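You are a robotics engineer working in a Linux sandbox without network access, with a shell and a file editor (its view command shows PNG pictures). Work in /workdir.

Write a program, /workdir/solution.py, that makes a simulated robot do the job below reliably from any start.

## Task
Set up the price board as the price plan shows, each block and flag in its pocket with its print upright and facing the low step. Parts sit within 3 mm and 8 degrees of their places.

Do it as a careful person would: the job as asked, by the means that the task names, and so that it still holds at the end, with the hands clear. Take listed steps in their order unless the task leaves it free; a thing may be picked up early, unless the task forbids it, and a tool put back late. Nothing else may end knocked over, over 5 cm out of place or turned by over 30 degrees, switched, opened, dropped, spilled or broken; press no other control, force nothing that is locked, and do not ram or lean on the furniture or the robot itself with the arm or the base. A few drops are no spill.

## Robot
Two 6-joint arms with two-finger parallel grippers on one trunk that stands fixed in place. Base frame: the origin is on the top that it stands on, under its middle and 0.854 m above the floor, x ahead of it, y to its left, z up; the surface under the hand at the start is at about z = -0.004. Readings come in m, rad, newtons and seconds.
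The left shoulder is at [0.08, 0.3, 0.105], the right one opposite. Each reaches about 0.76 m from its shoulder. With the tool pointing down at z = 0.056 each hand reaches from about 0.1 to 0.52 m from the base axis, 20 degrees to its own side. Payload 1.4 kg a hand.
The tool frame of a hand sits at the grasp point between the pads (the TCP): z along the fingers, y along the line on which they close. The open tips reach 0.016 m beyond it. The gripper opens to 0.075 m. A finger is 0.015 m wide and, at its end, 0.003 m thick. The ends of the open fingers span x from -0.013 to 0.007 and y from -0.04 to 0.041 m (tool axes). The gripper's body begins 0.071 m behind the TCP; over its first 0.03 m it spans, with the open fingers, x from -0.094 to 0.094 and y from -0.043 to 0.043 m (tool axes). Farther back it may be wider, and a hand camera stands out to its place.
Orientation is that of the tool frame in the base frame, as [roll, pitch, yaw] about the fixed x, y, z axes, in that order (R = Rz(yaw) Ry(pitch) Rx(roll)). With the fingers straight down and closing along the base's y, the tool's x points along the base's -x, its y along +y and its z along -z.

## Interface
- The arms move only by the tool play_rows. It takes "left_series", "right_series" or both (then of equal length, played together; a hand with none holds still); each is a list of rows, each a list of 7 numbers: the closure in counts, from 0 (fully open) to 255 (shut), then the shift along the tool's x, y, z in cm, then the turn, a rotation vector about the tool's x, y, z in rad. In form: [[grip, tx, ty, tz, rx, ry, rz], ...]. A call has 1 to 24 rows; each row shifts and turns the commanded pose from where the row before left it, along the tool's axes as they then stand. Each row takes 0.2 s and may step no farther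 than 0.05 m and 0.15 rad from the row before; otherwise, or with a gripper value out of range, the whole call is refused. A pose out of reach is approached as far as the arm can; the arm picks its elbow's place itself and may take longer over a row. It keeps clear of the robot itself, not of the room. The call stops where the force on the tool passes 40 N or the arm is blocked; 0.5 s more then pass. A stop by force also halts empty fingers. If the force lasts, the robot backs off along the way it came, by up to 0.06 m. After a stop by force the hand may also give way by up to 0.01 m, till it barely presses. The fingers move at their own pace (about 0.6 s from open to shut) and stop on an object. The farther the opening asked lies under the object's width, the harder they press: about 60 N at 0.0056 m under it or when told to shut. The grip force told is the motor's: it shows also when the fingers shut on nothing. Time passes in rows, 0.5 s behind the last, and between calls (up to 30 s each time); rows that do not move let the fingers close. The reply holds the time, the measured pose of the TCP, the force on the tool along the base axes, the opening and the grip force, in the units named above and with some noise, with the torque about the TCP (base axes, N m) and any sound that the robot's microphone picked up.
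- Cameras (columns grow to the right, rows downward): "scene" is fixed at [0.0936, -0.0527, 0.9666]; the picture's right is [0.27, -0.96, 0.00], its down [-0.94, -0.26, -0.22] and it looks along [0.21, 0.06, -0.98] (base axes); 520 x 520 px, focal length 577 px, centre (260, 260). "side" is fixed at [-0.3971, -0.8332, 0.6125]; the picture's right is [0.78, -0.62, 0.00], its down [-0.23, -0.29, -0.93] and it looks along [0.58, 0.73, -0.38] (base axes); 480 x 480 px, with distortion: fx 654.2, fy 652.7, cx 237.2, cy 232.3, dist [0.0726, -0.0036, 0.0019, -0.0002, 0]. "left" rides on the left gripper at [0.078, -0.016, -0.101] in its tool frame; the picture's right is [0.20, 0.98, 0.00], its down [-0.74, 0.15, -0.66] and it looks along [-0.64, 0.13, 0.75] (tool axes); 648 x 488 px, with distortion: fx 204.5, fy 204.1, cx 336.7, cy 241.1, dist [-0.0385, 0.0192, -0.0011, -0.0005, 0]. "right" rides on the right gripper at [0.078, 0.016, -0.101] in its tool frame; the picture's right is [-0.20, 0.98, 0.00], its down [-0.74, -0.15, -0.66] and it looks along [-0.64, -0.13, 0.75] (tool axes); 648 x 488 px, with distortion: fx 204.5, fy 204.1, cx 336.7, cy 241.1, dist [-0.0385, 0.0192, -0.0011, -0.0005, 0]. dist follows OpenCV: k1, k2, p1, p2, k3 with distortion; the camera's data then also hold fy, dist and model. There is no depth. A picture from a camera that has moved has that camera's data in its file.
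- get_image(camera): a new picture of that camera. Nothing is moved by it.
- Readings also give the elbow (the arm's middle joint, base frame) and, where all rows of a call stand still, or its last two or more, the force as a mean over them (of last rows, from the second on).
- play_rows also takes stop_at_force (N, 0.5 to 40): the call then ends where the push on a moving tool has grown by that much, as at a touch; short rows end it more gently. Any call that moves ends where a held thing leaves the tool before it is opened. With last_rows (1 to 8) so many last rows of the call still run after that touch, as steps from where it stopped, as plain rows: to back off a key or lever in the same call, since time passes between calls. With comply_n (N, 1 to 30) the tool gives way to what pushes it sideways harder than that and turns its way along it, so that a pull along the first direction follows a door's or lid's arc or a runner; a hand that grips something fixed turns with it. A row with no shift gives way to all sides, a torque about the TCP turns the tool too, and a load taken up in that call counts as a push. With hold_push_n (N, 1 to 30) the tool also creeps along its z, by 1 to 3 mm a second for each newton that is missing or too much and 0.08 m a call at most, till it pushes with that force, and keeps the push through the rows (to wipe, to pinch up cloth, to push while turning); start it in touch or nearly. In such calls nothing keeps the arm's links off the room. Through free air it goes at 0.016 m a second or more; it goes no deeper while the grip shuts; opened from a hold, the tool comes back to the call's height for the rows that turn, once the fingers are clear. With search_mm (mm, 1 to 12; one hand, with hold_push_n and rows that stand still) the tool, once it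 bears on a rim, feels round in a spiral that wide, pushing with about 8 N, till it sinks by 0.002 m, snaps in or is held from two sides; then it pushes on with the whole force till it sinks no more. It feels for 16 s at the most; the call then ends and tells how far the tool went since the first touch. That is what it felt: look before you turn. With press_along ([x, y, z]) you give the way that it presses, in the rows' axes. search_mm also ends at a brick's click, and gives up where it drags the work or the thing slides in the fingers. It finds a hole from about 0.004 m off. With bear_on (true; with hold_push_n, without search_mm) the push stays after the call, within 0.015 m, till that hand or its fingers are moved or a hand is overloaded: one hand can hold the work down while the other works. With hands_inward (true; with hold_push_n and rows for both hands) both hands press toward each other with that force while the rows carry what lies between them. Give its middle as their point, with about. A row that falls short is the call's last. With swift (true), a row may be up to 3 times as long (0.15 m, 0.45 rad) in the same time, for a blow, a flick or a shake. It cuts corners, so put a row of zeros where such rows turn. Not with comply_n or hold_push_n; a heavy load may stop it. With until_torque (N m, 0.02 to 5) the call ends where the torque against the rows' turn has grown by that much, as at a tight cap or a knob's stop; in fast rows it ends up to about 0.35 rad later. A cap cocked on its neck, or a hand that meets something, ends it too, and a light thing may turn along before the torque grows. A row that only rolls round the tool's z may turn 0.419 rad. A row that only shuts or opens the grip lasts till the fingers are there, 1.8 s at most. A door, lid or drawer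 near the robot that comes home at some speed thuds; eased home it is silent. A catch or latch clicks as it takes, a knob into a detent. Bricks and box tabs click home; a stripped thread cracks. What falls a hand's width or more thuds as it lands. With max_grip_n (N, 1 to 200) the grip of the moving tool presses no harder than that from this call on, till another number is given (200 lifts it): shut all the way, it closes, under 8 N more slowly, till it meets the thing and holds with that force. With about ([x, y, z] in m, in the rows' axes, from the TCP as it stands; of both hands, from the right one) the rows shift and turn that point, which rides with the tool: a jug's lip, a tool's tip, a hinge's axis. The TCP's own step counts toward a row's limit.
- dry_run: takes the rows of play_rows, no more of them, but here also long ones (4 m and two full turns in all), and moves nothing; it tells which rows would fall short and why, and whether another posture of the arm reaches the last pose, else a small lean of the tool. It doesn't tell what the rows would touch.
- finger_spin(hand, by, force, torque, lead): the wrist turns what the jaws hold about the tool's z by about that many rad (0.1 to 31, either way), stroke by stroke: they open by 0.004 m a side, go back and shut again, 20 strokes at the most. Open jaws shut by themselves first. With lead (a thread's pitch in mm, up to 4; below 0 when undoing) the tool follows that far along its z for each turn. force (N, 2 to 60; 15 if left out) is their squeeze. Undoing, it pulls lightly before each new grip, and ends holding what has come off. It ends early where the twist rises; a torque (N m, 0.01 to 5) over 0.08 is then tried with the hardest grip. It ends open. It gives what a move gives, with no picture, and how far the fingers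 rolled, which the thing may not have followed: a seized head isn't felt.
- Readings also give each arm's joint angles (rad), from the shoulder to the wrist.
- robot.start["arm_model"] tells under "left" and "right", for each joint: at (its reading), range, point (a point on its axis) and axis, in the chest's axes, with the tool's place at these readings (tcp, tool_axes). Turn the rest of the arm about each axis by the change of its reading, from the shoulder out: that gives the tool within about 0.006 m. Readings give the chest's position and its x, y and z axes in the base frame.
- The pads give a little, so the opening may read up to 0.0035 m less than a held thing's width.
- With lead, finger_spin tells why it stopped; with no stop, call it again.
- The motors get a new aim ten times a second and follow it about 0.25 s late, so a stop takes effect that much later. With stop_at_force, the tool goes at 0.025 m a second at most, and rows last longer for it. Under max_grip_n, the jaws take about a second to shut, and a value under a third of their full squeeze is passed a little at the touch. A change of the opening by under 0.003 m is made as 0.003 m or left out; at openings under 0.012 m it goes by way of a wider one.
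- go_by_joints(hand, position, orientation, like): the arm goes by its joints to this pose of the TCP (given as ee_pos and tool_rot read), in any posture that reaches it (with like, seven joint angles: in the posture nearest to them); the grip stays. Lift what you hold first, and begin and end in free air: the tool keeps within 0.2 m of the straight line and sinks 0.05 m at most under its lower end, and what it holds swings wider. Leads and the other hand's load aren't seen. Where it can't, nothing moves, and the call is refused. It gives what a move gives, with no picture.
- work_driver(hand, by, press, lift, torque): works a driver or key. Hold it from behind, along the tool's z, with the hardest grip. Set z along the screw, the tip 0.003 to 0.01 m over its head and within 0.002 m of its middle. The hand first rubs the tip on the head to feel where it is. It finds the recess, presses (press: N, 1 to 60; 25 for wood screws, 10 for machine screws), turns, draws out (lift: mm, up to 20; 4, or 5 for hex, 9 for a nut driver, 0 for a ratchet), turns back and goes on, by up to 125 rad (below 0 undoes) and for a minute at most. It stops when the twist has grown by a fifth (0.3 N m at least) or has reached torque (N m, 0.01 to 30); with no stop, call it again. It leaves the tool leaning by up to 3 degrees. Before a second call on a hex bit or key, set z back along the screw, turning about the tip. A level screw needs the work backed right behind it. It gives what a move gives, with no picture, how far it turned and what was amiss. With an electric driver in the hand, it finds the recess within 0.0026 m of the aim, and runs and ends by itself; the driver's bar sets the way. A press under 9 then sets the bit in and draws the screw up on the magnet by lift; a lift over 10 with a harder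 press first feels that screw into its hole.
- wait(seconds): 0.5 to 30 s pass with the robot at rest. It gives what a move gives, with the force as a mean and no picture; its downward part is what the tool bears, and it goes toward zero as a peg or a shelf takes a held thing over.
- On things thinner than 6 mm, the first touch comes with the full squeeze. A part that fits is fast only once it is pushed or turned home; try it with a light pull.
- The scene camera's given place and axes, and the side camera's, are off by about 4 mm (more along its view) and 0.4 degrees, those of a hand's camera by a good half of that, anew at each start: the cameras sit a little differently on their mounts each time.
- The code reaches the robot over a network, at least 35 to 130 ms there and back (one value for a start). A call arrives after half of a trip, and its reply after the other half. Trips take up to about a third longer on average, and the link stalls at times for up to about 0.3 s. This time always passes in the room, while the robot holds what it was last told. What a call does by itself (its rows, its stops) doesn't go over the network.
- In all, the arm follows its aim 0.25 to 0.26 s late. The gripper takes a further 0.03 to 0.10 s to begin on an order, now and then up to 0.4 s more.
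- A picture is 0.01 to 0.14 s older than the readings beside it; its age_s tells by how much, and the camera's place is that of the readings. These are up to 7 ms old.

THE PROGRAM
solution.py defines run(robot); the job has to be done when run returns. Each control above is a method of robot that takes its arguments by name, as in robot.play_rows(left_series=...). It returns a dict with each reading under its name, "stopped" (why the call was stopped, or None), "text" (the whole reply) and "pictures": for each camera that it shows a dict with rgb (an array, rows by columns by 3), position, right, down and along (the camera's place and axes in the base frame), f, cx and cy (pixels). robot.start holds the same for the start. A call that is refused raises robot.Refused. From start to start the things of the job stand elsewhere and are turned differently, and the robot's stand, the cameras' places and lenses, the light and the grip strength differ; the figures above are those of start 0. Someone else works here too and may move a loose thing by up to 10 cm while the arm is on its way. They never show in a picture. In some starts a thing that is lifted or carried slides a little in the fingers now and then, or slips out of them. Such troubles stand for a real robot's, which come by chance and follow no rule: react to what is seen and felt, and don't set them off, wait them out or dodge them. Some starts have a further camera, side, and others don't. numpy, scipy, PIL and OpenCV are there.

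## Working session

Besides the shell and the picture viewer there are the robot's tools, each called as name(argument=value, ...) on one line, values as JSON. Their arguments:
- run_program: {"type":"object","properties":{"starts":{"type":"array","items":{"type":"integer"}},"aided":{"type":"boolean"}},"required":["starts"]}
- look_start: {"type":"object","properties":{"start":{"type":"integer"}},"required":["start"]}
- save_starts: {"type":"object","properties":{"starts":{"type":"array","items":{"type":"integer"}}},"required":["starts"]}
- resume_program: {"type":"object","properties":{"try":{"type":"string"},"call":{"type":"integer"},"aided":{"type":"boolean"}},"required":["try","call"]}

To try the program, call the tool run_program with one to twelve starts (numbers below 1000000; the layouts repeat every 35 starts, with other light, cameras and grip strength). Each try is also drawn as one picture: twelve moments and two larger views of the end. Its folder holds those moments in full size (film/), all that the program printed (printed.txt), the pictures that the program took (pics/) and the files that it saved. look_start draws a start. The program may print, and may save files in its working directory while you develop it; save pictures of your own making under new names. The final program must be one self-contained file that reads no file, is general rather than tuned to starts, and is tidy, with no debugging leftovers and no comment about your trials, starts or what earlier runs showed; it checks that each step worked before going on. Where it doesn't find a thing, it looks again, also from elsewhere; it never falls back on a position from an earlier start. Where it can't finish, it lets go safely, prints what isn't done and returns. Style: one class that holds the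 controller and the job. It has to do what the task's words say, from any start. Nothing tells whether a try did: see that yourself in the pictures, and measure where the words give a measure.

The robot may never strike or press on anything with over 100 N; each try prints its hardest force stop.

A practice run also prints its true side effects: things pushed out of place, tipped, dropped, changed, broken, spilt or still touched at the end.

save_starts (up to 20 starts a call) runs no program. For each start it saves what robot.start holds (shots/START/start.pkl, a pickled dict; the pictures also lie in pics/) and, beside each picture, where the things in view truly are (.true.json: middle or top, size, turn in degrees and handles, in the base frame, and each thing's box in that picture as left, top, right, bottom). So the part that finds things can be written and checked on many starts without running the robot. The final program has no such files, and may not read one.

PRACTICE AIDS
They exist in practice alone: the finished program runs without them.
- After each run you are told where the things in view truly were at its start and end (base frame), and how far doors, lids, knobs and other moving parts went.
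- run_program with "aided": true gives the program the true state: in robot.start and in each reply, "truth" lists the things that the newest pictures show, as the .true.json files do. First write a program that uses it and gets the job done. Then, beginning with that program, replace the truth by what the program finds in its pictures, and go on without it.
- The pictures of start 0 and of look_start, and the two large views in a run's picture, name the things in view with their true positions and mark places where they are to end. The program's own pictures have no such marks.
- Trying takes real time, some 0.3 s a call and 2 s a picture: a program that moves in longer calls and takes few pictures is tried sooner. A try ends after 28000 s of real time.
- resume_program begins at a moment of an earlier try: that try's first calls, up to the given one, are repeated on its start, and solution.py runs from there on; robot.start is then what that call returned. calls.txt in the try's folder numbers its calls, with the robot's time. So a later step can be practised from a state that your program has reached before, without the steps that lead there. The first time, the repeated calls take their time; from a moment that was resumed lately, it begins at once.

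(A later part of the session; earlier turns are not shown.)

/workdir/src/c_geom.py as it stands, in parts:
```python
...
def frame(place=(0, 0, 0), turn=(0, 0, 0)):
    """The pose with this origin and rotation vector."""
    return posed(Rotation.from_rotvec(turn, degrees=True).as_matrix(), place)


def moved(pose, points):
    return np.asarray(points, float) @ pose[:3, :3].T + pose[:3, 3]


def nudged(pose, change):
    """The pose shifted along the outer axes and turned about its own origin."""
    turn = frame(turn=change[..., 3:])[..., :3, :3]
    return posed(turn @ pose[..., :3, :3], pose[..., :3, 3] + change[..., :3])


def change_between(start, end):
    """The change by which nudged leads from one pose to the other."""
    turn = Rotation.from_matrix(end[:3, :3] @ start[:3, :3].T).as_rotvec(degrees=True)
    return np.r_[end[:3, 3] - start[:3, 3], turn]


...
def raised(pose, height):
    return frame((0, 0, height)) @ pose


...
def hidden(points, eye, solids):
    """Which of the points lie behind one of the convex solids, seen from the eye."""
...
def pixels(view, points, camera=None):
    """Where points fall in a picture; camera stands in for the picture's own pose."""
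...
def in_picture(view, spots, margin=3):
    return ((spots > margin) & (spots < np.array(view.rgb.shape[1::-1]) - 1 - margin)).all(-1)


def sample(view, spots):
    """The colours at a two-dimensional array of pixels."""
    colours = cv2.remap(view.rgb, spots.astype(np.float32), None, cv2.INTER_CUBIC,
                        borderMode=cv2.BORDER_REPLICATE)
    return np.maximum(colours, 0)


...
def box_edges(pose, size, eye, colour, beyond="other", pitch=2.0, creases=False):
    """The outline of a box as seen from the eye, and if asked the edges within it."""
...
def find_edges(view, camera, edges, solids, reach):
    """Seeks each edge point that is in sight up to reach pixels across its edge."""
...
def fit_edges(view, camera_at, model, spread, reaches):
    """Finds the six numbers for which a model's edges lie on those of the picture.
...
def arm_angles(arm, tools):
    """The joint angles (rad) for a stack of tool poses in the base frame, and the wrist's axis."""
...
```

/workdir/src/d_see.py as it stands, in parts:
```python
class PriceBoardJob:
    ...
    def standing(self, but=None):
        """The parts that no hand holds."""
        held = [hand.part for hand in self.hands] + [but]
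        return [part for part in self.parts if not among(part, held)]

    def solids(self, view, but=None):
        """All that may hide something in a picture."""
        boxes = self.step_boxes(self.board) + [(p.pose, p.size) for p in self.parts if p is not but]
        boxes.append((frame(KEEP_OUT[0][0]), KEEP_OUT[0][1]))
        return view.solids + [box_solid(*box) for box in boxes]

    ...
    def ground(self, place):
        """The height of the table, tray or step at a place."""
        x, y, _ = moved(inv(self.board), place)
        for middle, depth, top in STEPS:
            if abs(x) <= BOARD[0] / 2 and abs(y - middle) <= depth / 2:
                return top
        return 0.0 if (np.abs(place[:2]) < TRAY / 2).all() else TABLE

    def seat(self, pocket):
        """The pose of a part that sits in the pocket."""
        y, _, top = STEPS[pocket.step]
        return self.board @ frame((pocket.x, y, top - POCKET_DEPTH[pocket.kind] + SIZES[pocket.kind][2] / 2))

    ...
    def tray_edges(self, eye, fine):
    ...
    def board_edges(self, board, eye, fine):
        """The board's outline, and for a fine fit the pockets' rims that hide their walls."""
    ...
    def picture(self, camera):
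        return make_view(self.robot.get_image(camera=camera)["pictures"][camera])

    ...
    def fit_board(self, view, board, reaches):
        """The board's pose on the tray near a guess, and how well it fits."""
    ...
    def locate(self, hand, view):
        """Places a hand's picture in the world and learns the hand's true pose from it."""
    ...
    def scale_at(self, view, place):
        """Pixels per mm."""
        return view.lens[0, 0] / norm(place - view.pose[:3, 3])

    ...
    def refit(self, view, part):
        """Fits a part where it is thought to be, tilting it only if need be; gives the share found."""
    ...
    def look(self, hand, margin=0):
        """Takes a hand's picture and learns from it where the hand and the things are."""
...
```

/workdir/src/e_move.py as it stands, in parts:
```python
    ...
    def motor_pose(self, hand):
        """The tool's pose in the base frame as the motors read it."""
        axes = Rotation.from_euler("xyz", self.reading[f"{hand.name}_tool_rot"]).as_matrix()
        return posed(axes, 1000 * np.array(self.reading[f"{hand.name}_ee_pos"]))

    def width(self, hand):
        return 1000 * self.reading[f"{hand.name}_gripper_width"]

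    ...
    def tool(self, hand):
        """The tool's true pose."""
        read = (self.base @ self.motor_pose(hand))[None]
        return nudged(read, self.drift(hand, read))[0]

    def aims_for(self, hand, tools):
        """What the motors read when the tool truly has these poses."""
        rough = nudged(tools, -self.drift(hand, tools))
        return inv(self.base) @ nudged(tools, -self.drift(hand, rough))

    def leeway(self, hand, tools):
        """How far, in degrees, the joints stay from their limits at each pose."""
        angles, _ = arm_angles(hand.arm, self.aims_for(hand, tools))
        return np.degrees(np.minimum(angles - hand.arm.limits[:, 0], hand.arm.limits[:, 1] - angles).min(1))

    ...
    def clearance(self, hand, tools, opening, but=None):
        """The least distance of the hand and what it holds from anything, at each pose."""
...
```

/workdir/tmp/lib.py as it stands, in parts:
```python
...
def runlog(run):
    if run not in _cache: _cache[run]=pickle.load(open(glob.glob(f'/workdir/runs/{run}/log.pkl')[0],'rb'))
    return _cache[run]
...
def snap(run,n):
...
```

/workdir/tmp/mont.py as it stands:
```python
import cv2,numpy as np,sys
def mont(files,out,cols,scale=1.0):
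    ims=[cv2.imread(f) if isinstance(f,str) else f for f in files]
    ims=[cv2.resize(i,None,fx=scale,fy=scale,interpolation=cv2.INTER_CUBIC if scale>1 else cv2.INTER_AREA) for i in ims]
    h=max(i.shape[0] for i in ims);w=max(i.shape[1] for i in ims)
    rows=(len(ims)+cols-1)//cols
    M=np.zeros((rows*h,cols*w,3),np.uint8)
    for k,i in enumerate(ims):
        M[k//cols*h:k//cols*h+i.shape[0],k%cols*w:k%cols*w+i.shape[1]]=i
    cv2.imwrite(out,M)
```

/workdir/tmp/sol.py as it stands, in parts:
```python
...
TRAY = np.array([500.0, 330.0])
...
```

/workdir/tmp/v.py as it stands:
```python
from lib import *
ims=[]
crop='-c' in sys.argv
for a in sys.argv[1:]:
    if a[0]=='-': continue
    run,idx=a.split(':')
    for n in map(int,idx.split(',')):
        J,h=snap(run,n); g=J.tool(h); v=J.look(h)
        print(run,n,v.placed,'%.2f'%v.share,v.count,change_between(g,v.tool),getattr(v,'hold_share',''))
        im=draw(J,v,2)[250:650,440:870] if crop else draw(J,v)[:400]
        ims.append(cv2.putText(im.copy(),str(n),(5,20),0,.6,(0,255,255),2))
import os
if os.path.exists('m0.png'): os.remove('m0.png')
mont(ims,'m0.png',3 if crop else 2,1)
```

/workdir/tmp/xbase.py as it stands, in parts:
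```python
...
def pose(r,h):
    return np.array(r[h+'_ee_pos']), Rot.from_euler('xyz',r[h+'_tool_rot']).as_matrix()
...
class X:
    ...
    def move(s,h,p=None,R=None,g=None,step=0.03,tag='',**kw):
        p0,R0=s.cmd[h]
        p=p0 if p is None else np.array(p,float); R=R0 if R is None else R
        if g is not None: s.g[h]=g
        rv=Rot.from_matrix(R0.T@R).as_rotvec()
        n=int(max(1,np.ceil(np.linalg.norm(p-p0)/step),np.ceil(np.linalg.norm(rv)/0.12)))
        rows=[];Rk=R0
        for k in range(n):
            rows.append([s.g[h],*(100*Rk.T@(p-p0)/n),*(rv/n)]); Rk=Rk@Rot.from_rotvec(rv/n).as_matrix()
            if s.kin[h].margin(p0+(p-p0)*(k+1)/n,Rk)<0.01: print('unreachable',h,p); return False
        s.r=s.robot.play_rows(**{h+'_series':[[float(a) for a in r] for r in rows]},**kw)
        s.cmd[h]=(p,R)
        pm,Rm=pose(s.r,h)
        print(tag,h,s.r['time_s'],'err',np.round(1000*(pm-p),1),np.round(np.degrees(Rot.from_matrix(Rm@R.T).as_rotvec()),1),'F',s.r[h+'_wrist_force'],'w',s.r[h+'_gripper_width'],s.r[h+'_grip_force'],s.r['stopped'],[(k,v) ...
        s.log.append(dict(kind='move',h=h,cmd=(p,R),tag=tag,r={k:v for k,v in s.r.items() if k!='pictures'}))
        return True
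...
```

```bash
cd /workdir; python3 tmp/rep.py 009
```

```text
009_start2 PT10 NEW10 R [97,96,13,0,0,-1] | 16:B Lv0 <36 hold 0.58 0.0 0.3 0.2> m1 ok | 42:R Rv10 dn <49 hold 0.98 1.1 -3.6 -0.1> | 57:R Lv0 m-0 ok | 82:S Lv5 forget84 R <99 view 1 0.53 264> m-0 NEW102 R [36,-88,38,101,-8,2] ok 102 EXAMINE | 106:5 Lu5 m-1 ok | 129:2 Lu0 m5 m5 m3 ok | 173:1 Lu0 m1 ok | 198:9 Lv15 m-1 ok | 223:5 Lv10 m1 ok | 245:9 Lv5 <253 hold 0.92 -1.1 3.3 -2.1> m-0 ok | 267:8 Lv0 dn | 283:8 Rv5 m5 m2 ok | 320:8 Lv5 dn <329 view 1 0.49 318> <334 view 1 0.53 383> | 336:S Lu0 NOPICK | 341:8 Rv5 <343 view 1 0.51 224> m3 ok | 364:8 Lv5 dn <373 view 1 0.48 331> | 381:S Ru0 NOPICK | 385:8 Rv0 m1 ok | 409:s Rv10 m3 ok | 435:n Ru20 m10 m10 m9 m9 m9 496 SET_DOWN ASIDE UNSEATED504[-224.9, -110.8, -30.0, 0.0, 0.0, 48.3] | 506:n Rv5 forget516 R <522 hold 0.55 -0.0 0.4 -0.5> m4 ok 526 SEARCH 526 OVERVIEW 528 OVERVIEW <531 view 1 0.48 519> NEW542 R [36,-84,31,0,0,0] 542 INSPECT 548 OPEN 0 parts 14 549 END real 1055 cpu 87 

009_start22 PF0 PF0 PF0 PF0 PF0 PT10 NEW14 S [-1,99,13,0,0,-1] NEW14 R [95,99,13,0,0,0] NEW14 s [196,66,19,0,0,-1] NEW14 n [196,127,19,0,0,-1] 14 SEARCH 14 OVERVIEW NEW17 B [-95,98,13,0,0,0] NEW17 2 [-217,-130,13,0,0,0] NEW17 8 [-217,48,13,0,0,0] NEW17 8 [-217,-12,13,0,0,0] NEW17 5 [-217,-71,13,0,0,0] NEW17 8 [-217,107,13,0,0,-1] NEW17 1 [-161,-71,13,0,0,0] NEW17 9 [-161,-130,13,0,0,1] NEW17 9 [-161,-12,13,0,0,0] NEW17 5 [-161,48,13,0,0,0] | 19:B Lv5 m-1 ok | 41:R Rv5 m3 ok | 70:S Lu15 m2 ok | 96:5 Lu0 dn | 112:5 Ru0 m0 ok | 140:2 Lv10 148 SET_DOWN ASIDE UNSEATED156[-184.4, -25.0, -18.0, -0.0, -0.0, 45.8] | 159:2 Rv0 m2 ok | 185:1 Lu5 m5 m-1 ok | 217:9 Lu0 dn | 235:9 Rv0 m-0 ok | 259:5 Lv0 dn | 275:5 Rv0 m3 ok | 303:9 Lu25 m-0 ok | 329:8 Lv0 dn | 345:8 Rv0 m-0 ok | 367:8 Lv5 dn <378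 view 1 0.48 308> | 386:8 Rv0 m0 ok | 410:8 Lv5 dn | 427:8 Rv0 m1 ok | 450:s Rv5 forget463 R m2 ok 467 SEARCH 467 OVERVIEW 470 OVERVIEW | 490:n Rv5 m1 ok 512 INSPECT NEW518 R [39,-82,31,0,0,0] 526 OPEN 0 parts 14 527 END real 944 cpu 70 

009_start4 PF0 PF0 PF0 PF0 PF0 PF0 PT10 NEW18 5 [-216,-70,13,0,0,0] NEW18 8 [-216,-10,13,0,0,0] NEW18 1 [-160,-70,13,0,0,0] NEW18 2 [-216,-130,13,0,0,0] NEW18 9 [-160,-10,13,0,0,0] NEW18 8 [-217,50,13,0,0,1] NEW18 9 [-160,-130,13,0,0,-1] NEW18 5 [-160,50,13,0,0,0] <18 view 1 0.54 475> 18 SEARCH 18 OVERVIEW NEW20 B [-96,99,13,0,0,0] NEW20 S [0,100,13,0,0,0] NEW20 s [196,68,19,0,0,0] NEW20 n [196,128,19,0,0,0] NEW20 8 [-218,107,13,0,0,0] 20 OVERVIEW NEW25 R [95,100,13,0,0,0] | 29:B Lv5 m-1 ok | 49:R Rv10 dn | 65:R Lv0 m1 ok | 86:S Lv5 m1 ok | 108:5 Lv10 119 SET_DOWN ASIDE UNSEATED127[-182.6, -71.0, -26.0, -0.0, -0.0, 48.0] | 130:5 Rv0 m0 ok | 154:2 Lu5 m0 ok | 179:1 Lu0 m2 ok | 202:9 Lu0 dn | 218:9 Rv5 m2 ok | 243:5 Lv10 252 SET_DOWN ASIDE UNSEATED260[-226.2, -25.0, -18.0, 0.0, -0.0, 46.2] | 263:5 Rv5 m-0 ok | 284:9 Lv10 m1 ok | 304:8 Lv0 dn | 320:8 Rv5 m0 ok | 341:8 Lv5 dn | 358:8 Rv5 m2 ok | 385:8 Lv5 dn | 402:8 Rv5 m-1 ok | 424:s Rv15 m2 ok | 451:n Rv20 m10 m1 ok 485 INSPECT 492 OPEN 0 parts 14 493 END real 887 cpu 72 
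```

```bash
cd /workdir/tmp; python3 v.py 009_start2:84,102,516,329 009_start22:463,378
```

```text
009_start2 84 True 0.78 378 [-1.65  0.85 -0.53 -0.58  0.56 -0.17] 
009_start2 102 True 0.67 404 [-0.29 -1.51  0.36 -0.06  0.36  0.38] 
009_start2 516 True 0.66 504 [-0.48 -0.06  1.    0.26 -0.02  0.14] 0.8604105306183616
009_start2 329 True 0.49 318 [ 0.1   4.38  0.02 -0.31 -0.11  0.47] 0.9905931794340982
009_start22 463 True 0.71 353 [ 0.02 -0.15  0.47  0.16 -0.07  0.  ] 0.8055320632715811
009_start22 378 True 0.48 308 [ 0.06  2.7   0.06 -0.07 -0.01  0.1 ] 0.9959771117717118
```

View /workdir/tmp/m0.png

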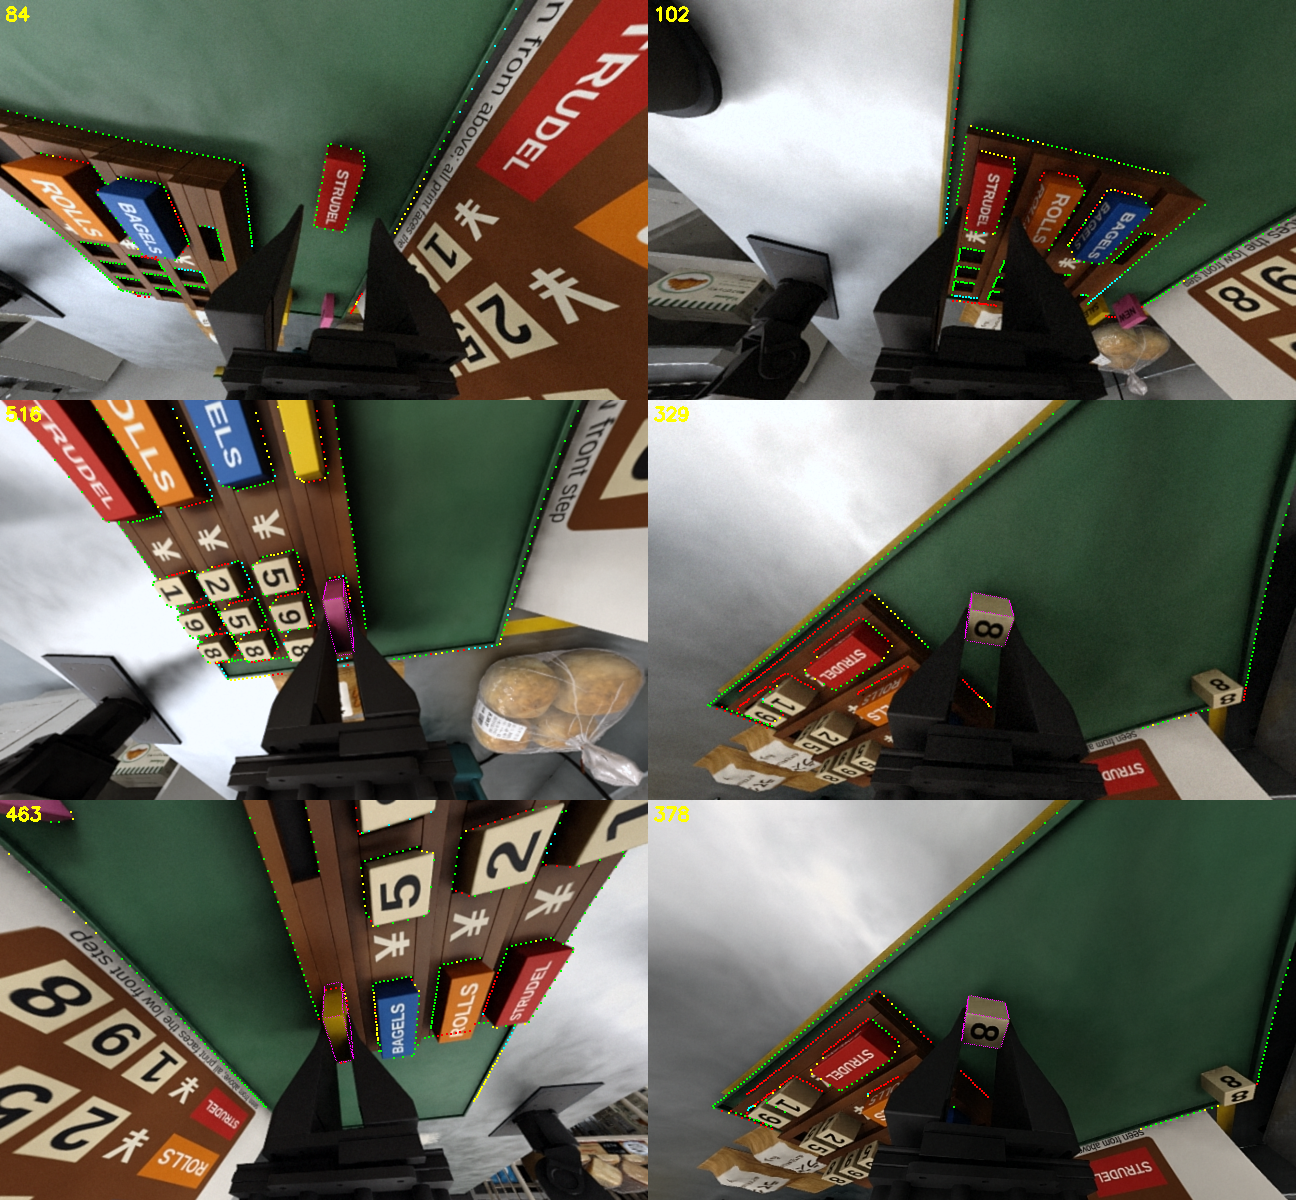

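```bash
cd /workdir/tmp; python3 - <<'E'
from lib import *
for run,n in (('009_start22',378),('009_start2',329),('009_start2',531),('009_start4',18)):
    J,h=snap(run,n); v=J.look(h)
    for nm,p in (('front',(0,-88,9)),('front2',(-70,-88,4)),('left',(-106,-60,9)),('left2',(-106,-20,5)),('top',(-102,-64,18)),('right',(106,0,10)),('back',(0,88,20))):
        P=moved(J.board,[p]); 
        if hidden(P,v.pose[:3,3],J.solids(v))[0] or not in_picture(v,pixels(v,P))[0]: continue
        c=sample(v,pixels(v,P)[None]+np.mgrid[-1:2,-1:2].reshape(2,-1).T[None]).mean(1,keepdims=True); print(nm,c[0,0].round(),cv2.cvtColor(c,cv2.COLOR_RGB2HSV)[0,0].round(2),end='; ')
    print()
E
awk '$1>=435 && $1<=470' ../runs/009_start2/notes.txt | cut -c1-170;  python3 v.py -c 009_start2:$(awk '$1>=440 && $1<=470 && $2=="look" {printf "%s,",$1}' ../runs/009_start2/notes.txt | cut -d, -f1-6 | sed 's/,$//') > /dev/null
```

```text
front [23. 34. 24.] [124.68   0.32  33.78]; front2 [34. 48. 37.] [131.44   0.28  47.88]; left [14.  7.  2.] [23.95  0.83 14.33]; top [47. 22. 10.] [18.71  0.78 46.51]; 
front [24. 37. 26.] [130.11   0.36  37.06]; front2 [34. 47. 33.] [114.75   0.31  47.35]; left [19.  9.  4.] [19.48  0.81 19.11]; top [59. 29. 13.] [20.9   0.78 59.19]; 
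front [66. 39. 20.] [25.62  0.7  65.9 ]; front2 [68. 46. 25.] [29.4   0.64 67.77]; left [46. 34. 19.] [33.97  0.58 45.52]; left2 [51. 43. 26.] [42.29  0.48 50.57]; top [76. 39. 20.] [19.95  0.73 76.27]; 
left [16.  8.  3.] [21.96  0.78 16.14]; left2 [20. 10.  4.] [22.21  0.82 20.21]; top [78. 48. 32.] [21.49  0.59 77.97]; 
435 PICK n [195.6 122.9  19. ] cert 0.86 right u 20 to [154.2   3.6  49. ] t=577
437 look r [195. 114.  72.] 1 0.90 95 inn [ 0.5 -4.3 -0.3  2.8  1.3  2.4] brd 0 [0. 0. 0.]
440 picked True w 39.8 [-0.6 -0.  17.3]
443 look r [154.  -3.  89.] 1 0.64 349 inn [-2.3  0.   2.8 -0.4 -0.5 -0.2] hold 0.92 [ 2.2 -0.1 -1.6 -0.1 -1.7 -0.1] brd 1 [0. 0. 0.]
449 look r [154.   1.  80.] 1 0.70 369 inn [ 0.8  0.4 -0.6 -0.1 -0.  -0.2] hold 0.85 [ 0.3  0.1 -0.3  0.  -0.1 -0.2] brd 1 [0. 0. 0.]
455 look r [154.   1.  74.] 1 0.66 360 inn [ 0.2  0.   0.5  0.  -0.  -0. ] hold 0.88 [ 0.3  0.1 -0.1 -0.1  0.5 -0.1] brd 1 [0. 0. 0.]
455 miss [-0.3  0.  10.1 -0.2  0.1  0.2]
458 look r [154.   1.  79.] 1 0.67 370 inn [-0.3 -0.1 -0.2  0.1  0.   0.1] hold 0.90 [-0.1 -0.  -0.1  0.  -0.5 -0.2] brd 1 [0. 0. 0.]
464 look r [155.   1.  74.] 1 0.64 358 inn [-0.3 -0.2  0.3 -0.2  0.  -0.1] hold 0.89 [ 0.3  0.   0.1 -0.1  1.  -0.1] brd 1 [0. 0. 0.]
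464 miss [ 0.9 -0.2  9.6 -0.5  0.4 -0.6]
469 look r [154.   0.  78.] 1 0.68 364 inn [-0.5 -0.1 -0.4  0.1 -0.1 -0.1] hold 0.94 [-0.4 -0.1  0.1  0.  -0.9 -0.2] brd 1 [0. 0. 0.]
```

View /workdir/tmp/m0.png

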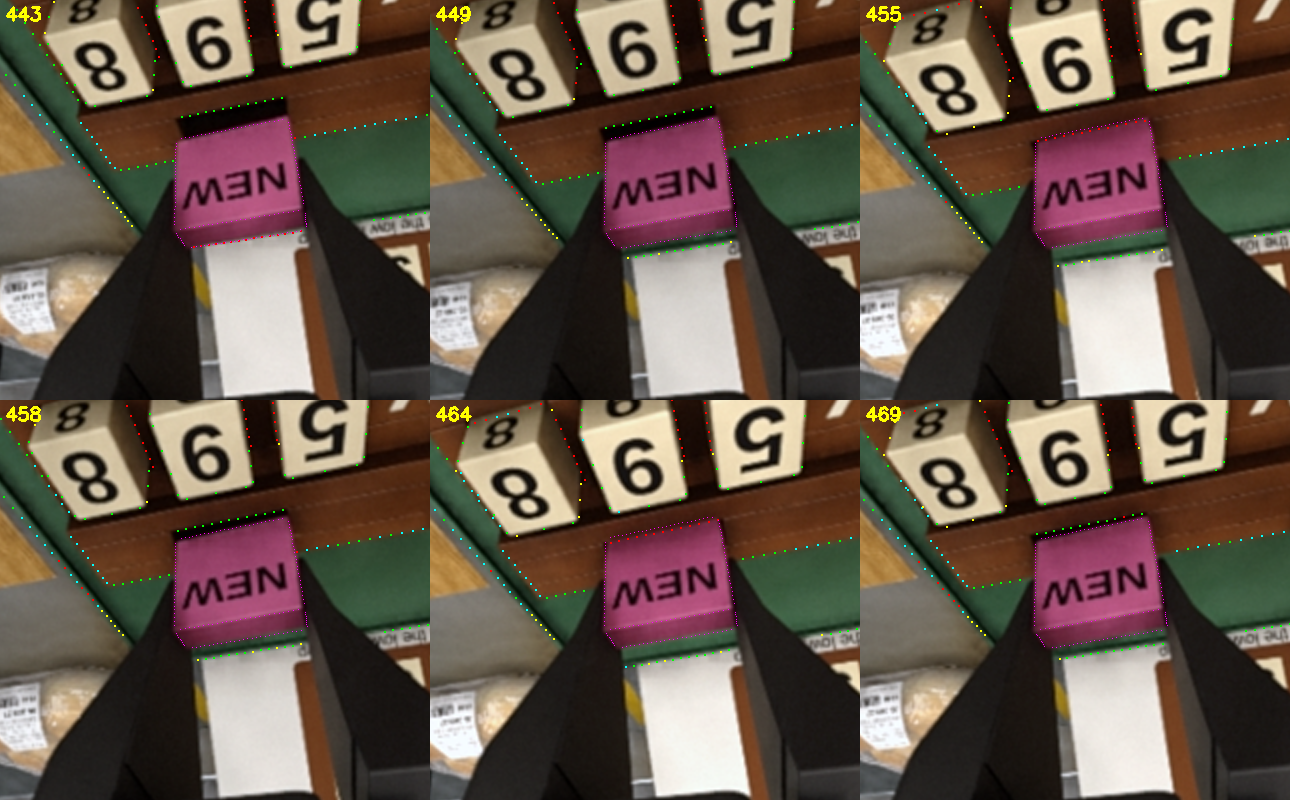

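```bash
cd /workdir/tmp; cat > t_miss.py <<'E'
from lib import *
import re
rows=[]
for d in sorted(sum((glob.glob(f'/workdir/runs/{a}*') for a in sys.argv[1:]),[])):
    run=d.split('/')[-1]; st,L,S=runlog(run)
    for l in open(d+'/notes.txt'):
        if ' miss ' not in l: continue
        n=int(l.split()[0]); m=np.array(l.split('[')[1].strip(']\n').split(),float)
        J,h=snap(run,n); t=J.tool(h); ray=(t@h.hold)[:3,3]-(t@h.mount)[:3,3]; ray/=norm(ray)
        a=ray[:2]/norm(ray[:2]); c=np.array([-a[1],a[0]])
        lag=J.base[:3,:3]@change_between(J.motor_pose(h),h.aim)[:3]; f=J.base[:3,:3]@J.reading[h.name+'_wrist_force']
        rows.append((h.part.kind[:3],'uvw'[np.abs(h.hold[1,:3]).argmax()],m[2],f"{run[9:]}:{n}{h.name[0]} a{np.degrees(np.arccos(-ray[2])):.0f} m {m[:2]@a:.1f} {m[:2]@c:.1f} {m[2]:.1f} lag {lag[:2]@a:.0f} {lag[:2]@c:.0f} {lag[2]:.0f} f {f[:2]@a:.0f} {f[:2]@c:.0f} {f[2]:.0f}"))
rows.sort()
for i,r in enumerate(rows): print(r[0],r[1],r[3].ljust(58),end='\n' if i%2 else '')
E
python3 t_miss.py 009
```

```text
fla u 2:485r a52 m -0.3 -0.0 9.1 lag -0 -1 -8 f 0 0 6           fla u 2:474r a52 m -0.2 -1.5 9.3 lag 1 -1 -10 f 2 0 7           
fla u 2:495r a52 m -0.3 0.1 9.3 lag -0 -2 -9 f 2 -0 6           fla u 2:464r a52 m -0.1 -0.9 9.6 lag -0 -1 -8 f 2 0 6           
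fla u 2:455r a52 m -0.0 0.3 10.1 lag 1 -1 -11 f 1 1 6           fla v 22:509r a30 m 0.1 0.2 0.6 lag -1 -1 -1 f -0 1 2           
fla v 4:481r a13 m -0.2 0.2 1.4 lag 0 0 -3 f 0 -1 -0            fla v 22:463r a40 m 1.0 -0.2 2.3 lag -0 1 3 f 2 -2 1            
fla v 4:445r a18 m 0.2 -0.3 2.4 lag -1 1 -2 f 0 -0 1            fla v 2:429r a23 m 0.3 0.6 3.2 lag 1 0 -3 f -0 1 2              
fla v 2:522r a26 m 0.5 1.1 4.4 lag -0 1 -2 f -1 3 2             fla v 4:468r a13 m -1.3 0.3 9.5 lag -0 -0 -6 f -3 4 4           
nam u 22:90l a51 m -0.0 0.5 2.0 lag -1 -0 -1 f 0 -1 1           nam v 22:34l a39 m 1.0 -0.1 -1.3 lag -1 -0 1 f 5 3 2            
nam v 4:43l a40 m 0.2 0.5 -0.7 lag 0 0 1 f 5 2 0                nam v 2:99l a41 m 1.6 1.4 -0.4 lag 0 -0 1 f 0 1 0               
nam v 2:77l a34 m 0.7 -0.2 -0.2 lag -0 -1 -1 f 0 0 -2           nam v 2:36l a32 m 0.2 -0.0 0.6 lag 1 -1 3 f 2 1 -0              
nam v 4:102l a40 m 1.7 0.4 1.2 lag 0 -1 -0 f -1 -1 -0           nam v 4:80l a35 m 1.0 -0.6 1.3 lag -0 -1 -2 f 0 -0 -0           
nam v 22:62r a42 m 1.0 0.1 3.4 lag -0 -0 -1 f 3 -2 1            num u 22:212l a39 m 0.8 0.5 -1.3 lag -1 -0 1 f -1 2 -1          
num u 2:124l a41 m 0.7 -0.4 -0.8 lag -1 -1 3 f 0 -0 1           num u 22:324l a11 m 0.4 -0.1 -0.4 lag -1 1 -1 f 0 1 1           
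num u 22:134r a35 m 0.1 0.6 0.4 lag -1 -0 -1 f 0 0 -0           num u 4:174l a42 m -0.6 -0.4 0.5 lag -0 -0 0 f 0 -4 3           
num u 2:193l a34 m 0.9 0.7 0.7 lag -0 -0 -2 f 0 -0 0            num u 4:196l a32 m 0.4 -0.2 2.2 lag 1 -0 -1 f 0 -1 1            
num u 2:167l a33 m 0.2 0.1 3.0 lag -1 1 -1 f 1 -2 1             num u 2:148l a33 m -0.2 -0.9 4.9 lag 1 1 -0 f 1 -3 2            
num u 2:157l a33 m 0.3 -1.2 4.9 lag -1 1 -2 f 1 -4 2            num u 22:205l a39 m -0.6 -0.9 5.0 lag -0 1 -5 f 2 -2 3          
num v 4:419r a28 m 0.8 -0.1 -1.2 lag -1 1 1 f -1 2 -0           num v 2:218l a47 m 1.2 -0.5 -0.9 lag -1 2 -3 f 3 1 2            
num v 22:252r a35 m 1.0 -0.4 -0.4 lag -1 -0 -2 f 1 -0 3         num v 2:262l a38 m 0.3 -0.4 -0.4 lag -1 -1 -3 f -8 -1 -2        
num v 22:360r a35 m 0.6 0.1 -0.2 lag -0 0 -1 f 2 -2 4           num v 4:278r a28 m 0.5 -0.2 -0.1 lag -0 1 -2 f 0 2 2            
num v 22:404r a34 m 0.0 0.4 0.0 lag 0 -1 0 f 1 -0 1             num v 4:335r a28 m 0.4 0.6 0.1 lag -1 0 -1 f -1 1 3             
num v 4:147r a32 m 0.8 0.2 0.4 lag -1 -0 -2 f 1 -0 2            num v 2:404r a33 m 0.4 0.5 0.7 lag -0 1 -1 f -0 -1 1            
num v 2:240l a47 m 0.7 0.4 0.8 lag -1 1 -1 f 8 1 1              num v 4:298l a49 m -0.3 0.6 1.2 lag -0 1 1 f 4 1 1              
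num v 22:444r a35 m 0.2 0.1 1.3 lag 1 -0 0 f -0 0 0             num v 22:177r a35 m 0.9 0.3 1.6 lag -0 0 -1 f -0 0 -0           
num v 2:313r a29 m 1.3 -0.6 2.1 lag 0 -0 -3 f 0 0 1             num v 4:378r a28 m 0.9 -0.6 2.1 lag 0 1 -1 f 0 -0 1             
num v 4:236r a28 m -0.2 0.7 2.3 lag 2 1 -1 f 0 0 0              num v 2:357r a27 m -0.0 0.5 3.0 lag -1 0 -2 f -1 -0 1           
num v 22:296r a35 m 1.7 0.0 3.2 lag 1 0 -2 f 1 -0 1             num v 2:301r a29 m -0.3 0.6 4.7 lag -0 -0 -6 f 1 2 4            
```

```bash
cd /workdir/tmp; grep -h "picked True" ../runs/009*/notes.txt | awk '{print $5}' | sort -n | uniq -c | tr '\n' ' '; cat > t_trayoff.py <<'E'
from lib import *
for run in sys.argv[1:]:
    st,L,S=runlog(run); R=[]
    for n in sorted(S)[:4]+sorted(S)[4::4]:
        J,h=snap(run,n); v=J.picture(h.name); J.locate(h,v)
        b=J.fit_board(v,J.board,(3,2))
        if b[1]*b[2]<150: continue
        c,sh,ct=fit_edges(v,lambda c:nudged(v.pose,c),lambda cam,r:(J.board_edges(J.board,cam[:3,3],True),J.solids(v)),(4,4,4,1.5,1.5,1.5),(3,2,2))
        cam=nudged(v.pose,c); dt=change_between(v.tool,cam@inv(h.mount))
        out=[]
        for k,(ax,sd) in enumerate(itertools.product((0,1),(-1,1))):
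            E=[e for e in J.tray_edges(cam[:3,3],True) if abs(e[0][ax]-sd*TRAY[ax]/2)<.01 and norm(e[0]-cam[:3,3])<330]
            sp=[1e-4]*6; sp[ax]=5
            r=fit_edges(v,lambda c:inv(frame(c[:3]))@cam,lambda *_:(E,J.solids(v)),sp,(7,4,2)) if E else (0,0,0)
            out.append(r[0][ax] if r[2]>12 and r[1]>.5 else np.nan)
        R.append(np.r_[out,dt[:3]])
    R=np.array(R); print(run,len(R),J.board[:2,3]); print(np.nanmedian(R,0),np.nanstd(R,0),np.isfinite(R).sum(0))
E
python3 t_trayoff.py 009_start2 009_start4 009_start22 007_start0
```

```text
      3 11.1       3 11.2       1 21.0       9 21.1       1 21.2       4 25.0      29 25.1       6 25.2       2 25.3       1 25.5       1 39.8       1 59.0 009_start2 13 [102.67 -68.71]
[-1.23 -0.41 -3.42 -3.54  0.05  0.09 -0.03] [0.   0.97 0.84 1.87 0.38 0.42 0.49] [ 1  8  3  6 13 13 13]
009_start4 16 [103.58 -64.98]
[-0.88 -0.33 -1.01 -0.47  0.    0.1   0.01] [0.12 1.13 0.26 0.7  0.28 0.21 0.35] [ 2  7  5 11 16 16 16]
009_start22 17 [105.1  -66.04]
[-1.28  0.49 -2.34 -2.23 -0.12  0.34  0.05] [0.   0.64 0.46 0.83 0.2  0.29 0.39] [ 1 10 10  9 17 17 17]
007_start0 26 [103.98 -64.86]
[-1.92 -0.43 -1.69 -1.    0.1   0.16 -0.03] [0.97 0.39 0.32 1.31 0.23 0.27 0.39] [ 2 11 12 15 26 26 26]
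```

```bash
cd /workdir/tmp; grep -A14 '"new flag' ../shots/0/pics/*scene*.true.json | tr -d ' \n' | head -c 400; echo; cat > t_size.py <<'E'
from lib import *
import collections
A=collections.defaultdict(lambda:[np.zeros((4,4)),np.zeros(4),0])
for run in sys.argv[1:]:
    st,L,S=runlog(run)
    for n in sorted(S)[::2]:
        J,h=snap(run,n)
        if not J.labels: continue
        v=J.picture(h.name); J.locate(h,v)
        if v.share<0.65: continue
        for p in J.standing():
            if J.scale_at(v,p.pose[:3,3])<0.9 or J.ground(p.pose[:3,3])>0 or J.refit(v,p)<0.85: continue
            cam=inv(p.pose)@v.pose
            f=find_edges(v,cam,box_edges(np.eye(4),p.size,cam[:3,3],p.colour,'maybe other',1.5,True),[s@p.pose for s in J.solids(v,but=p)],2)
            def r(x): return ((pixels(v,moved(frame((x[0],x[1],x[5]/2),(0,0,x[2])),f.points*(1+x[3:6]/p.size)),cam)-f.spots)*f.normal).sum(1)+x[6]*(f.outline>0)
            r0=r(np.zeros(7)); Jm=np.stack([(r(.01*u)-r0)/.01 for u in np.eye(7)],1); w=f.weight/(1+(r0/.6)**2)
            H=Jm.T*w@Jm+1e-3*np.eye(7); g=Jm.T*w@r0; K=H[3:,:3]@inv(H[:3,:3])
            a=A[p.colour]; a[0]+=H[3:,3:]-K@H[:3,3:]; a[1]+=g[3:]-K@g[:3]; a[2]+=1
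for k,a in A.items(): print(k,a[2],-np.linalg.solve(a[0],a[1]),-np.linalg.solve(a[0][:3,:3],a[1][:3]))
E
python3 t_size.py 009_start2 009_start4 009_start22 007_start0
```

```text
{"time_s":0.0,"things":[{"name":"strudelnameblock","centre":[0.439,-0.02,0.02],"size":[0.06,0.026,0.026],"yaw":-89.0,"tilt":0,"foot_top_z":[0.007,0.033],"box":[277,179,315,205]},{"name":"numberblock","centre":[0.266,0.136,0.02],"size":[0.022,0.026,0.026],"yaw":-89.0,"tilt":0,"foot_top_z":[0.007,0.033],"box":[170,252,188,272]},{"name":"numberblock","centre":[0.325,0.137,0.02],"size":[0.022,0.026,0.
cream 104 [-0.04 -0.02 -0.72  0.02] [-0.02 -0.   -0.69]
blue 3 [ 0.19 -0.87 -1.8   0.74] [ 0.43  0.   -0.5 ]
red 7 [ 0.11  0.25 -0.83  0.13] [ 0.21  0.38 -0.7 ]
orange 3 [ 0.64  0.57  0.09 -0.48] [ 0.46 -0.03 -0.73]
yellow 37 [ 0.04  0.25 -0.62 -0.16] [-0.08  0.13 -0.79]
pink 7 [ 0.09  0.26 -0.76 -0.11] [ 0.01  0.18 -0.86]
```

```bash
cd /workdir/tmp; python3 - <<'E'
from lib import *
for run,n,k in (('009_start22',148,4),('009_start4',119,3),('009_start4',252,7)):
    J,h=snap(run,n); v=J.look(h); t=raised(J.seat(J.pockets[k]),2)@inv(h.hold)
    T=np.array([t,raised(t,16),raised(t,28)])
    print(v.shows_board,J.leeway(h,T),J.clearance(h,T,J.width(h)+7,h.part),arm_angles(h.arm,J.aims_for(h,T))[0][1],np.degrees(np.arccos(-t[2,2])))
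E
```

```text
True [ -1.18 -14.32 -14.32] [ 5.43 14.76 17.56] [ 1.04  1.15  0.24  1.63  1.47 -0.43] 7.49610560527637
True [  7.64  -0.13 -14.32] [ 5.99 16.45 27.97] [ 0.89  1.    0.49  1.51  1.5  -0.46] 9.062263447130869
True [ -4.45 -14.32 -14.32] [ 5.39 15.42 19.84] [ 1.02  1.14  0.24  1.63  1.52 -0.34] 7.4608767442421104
```

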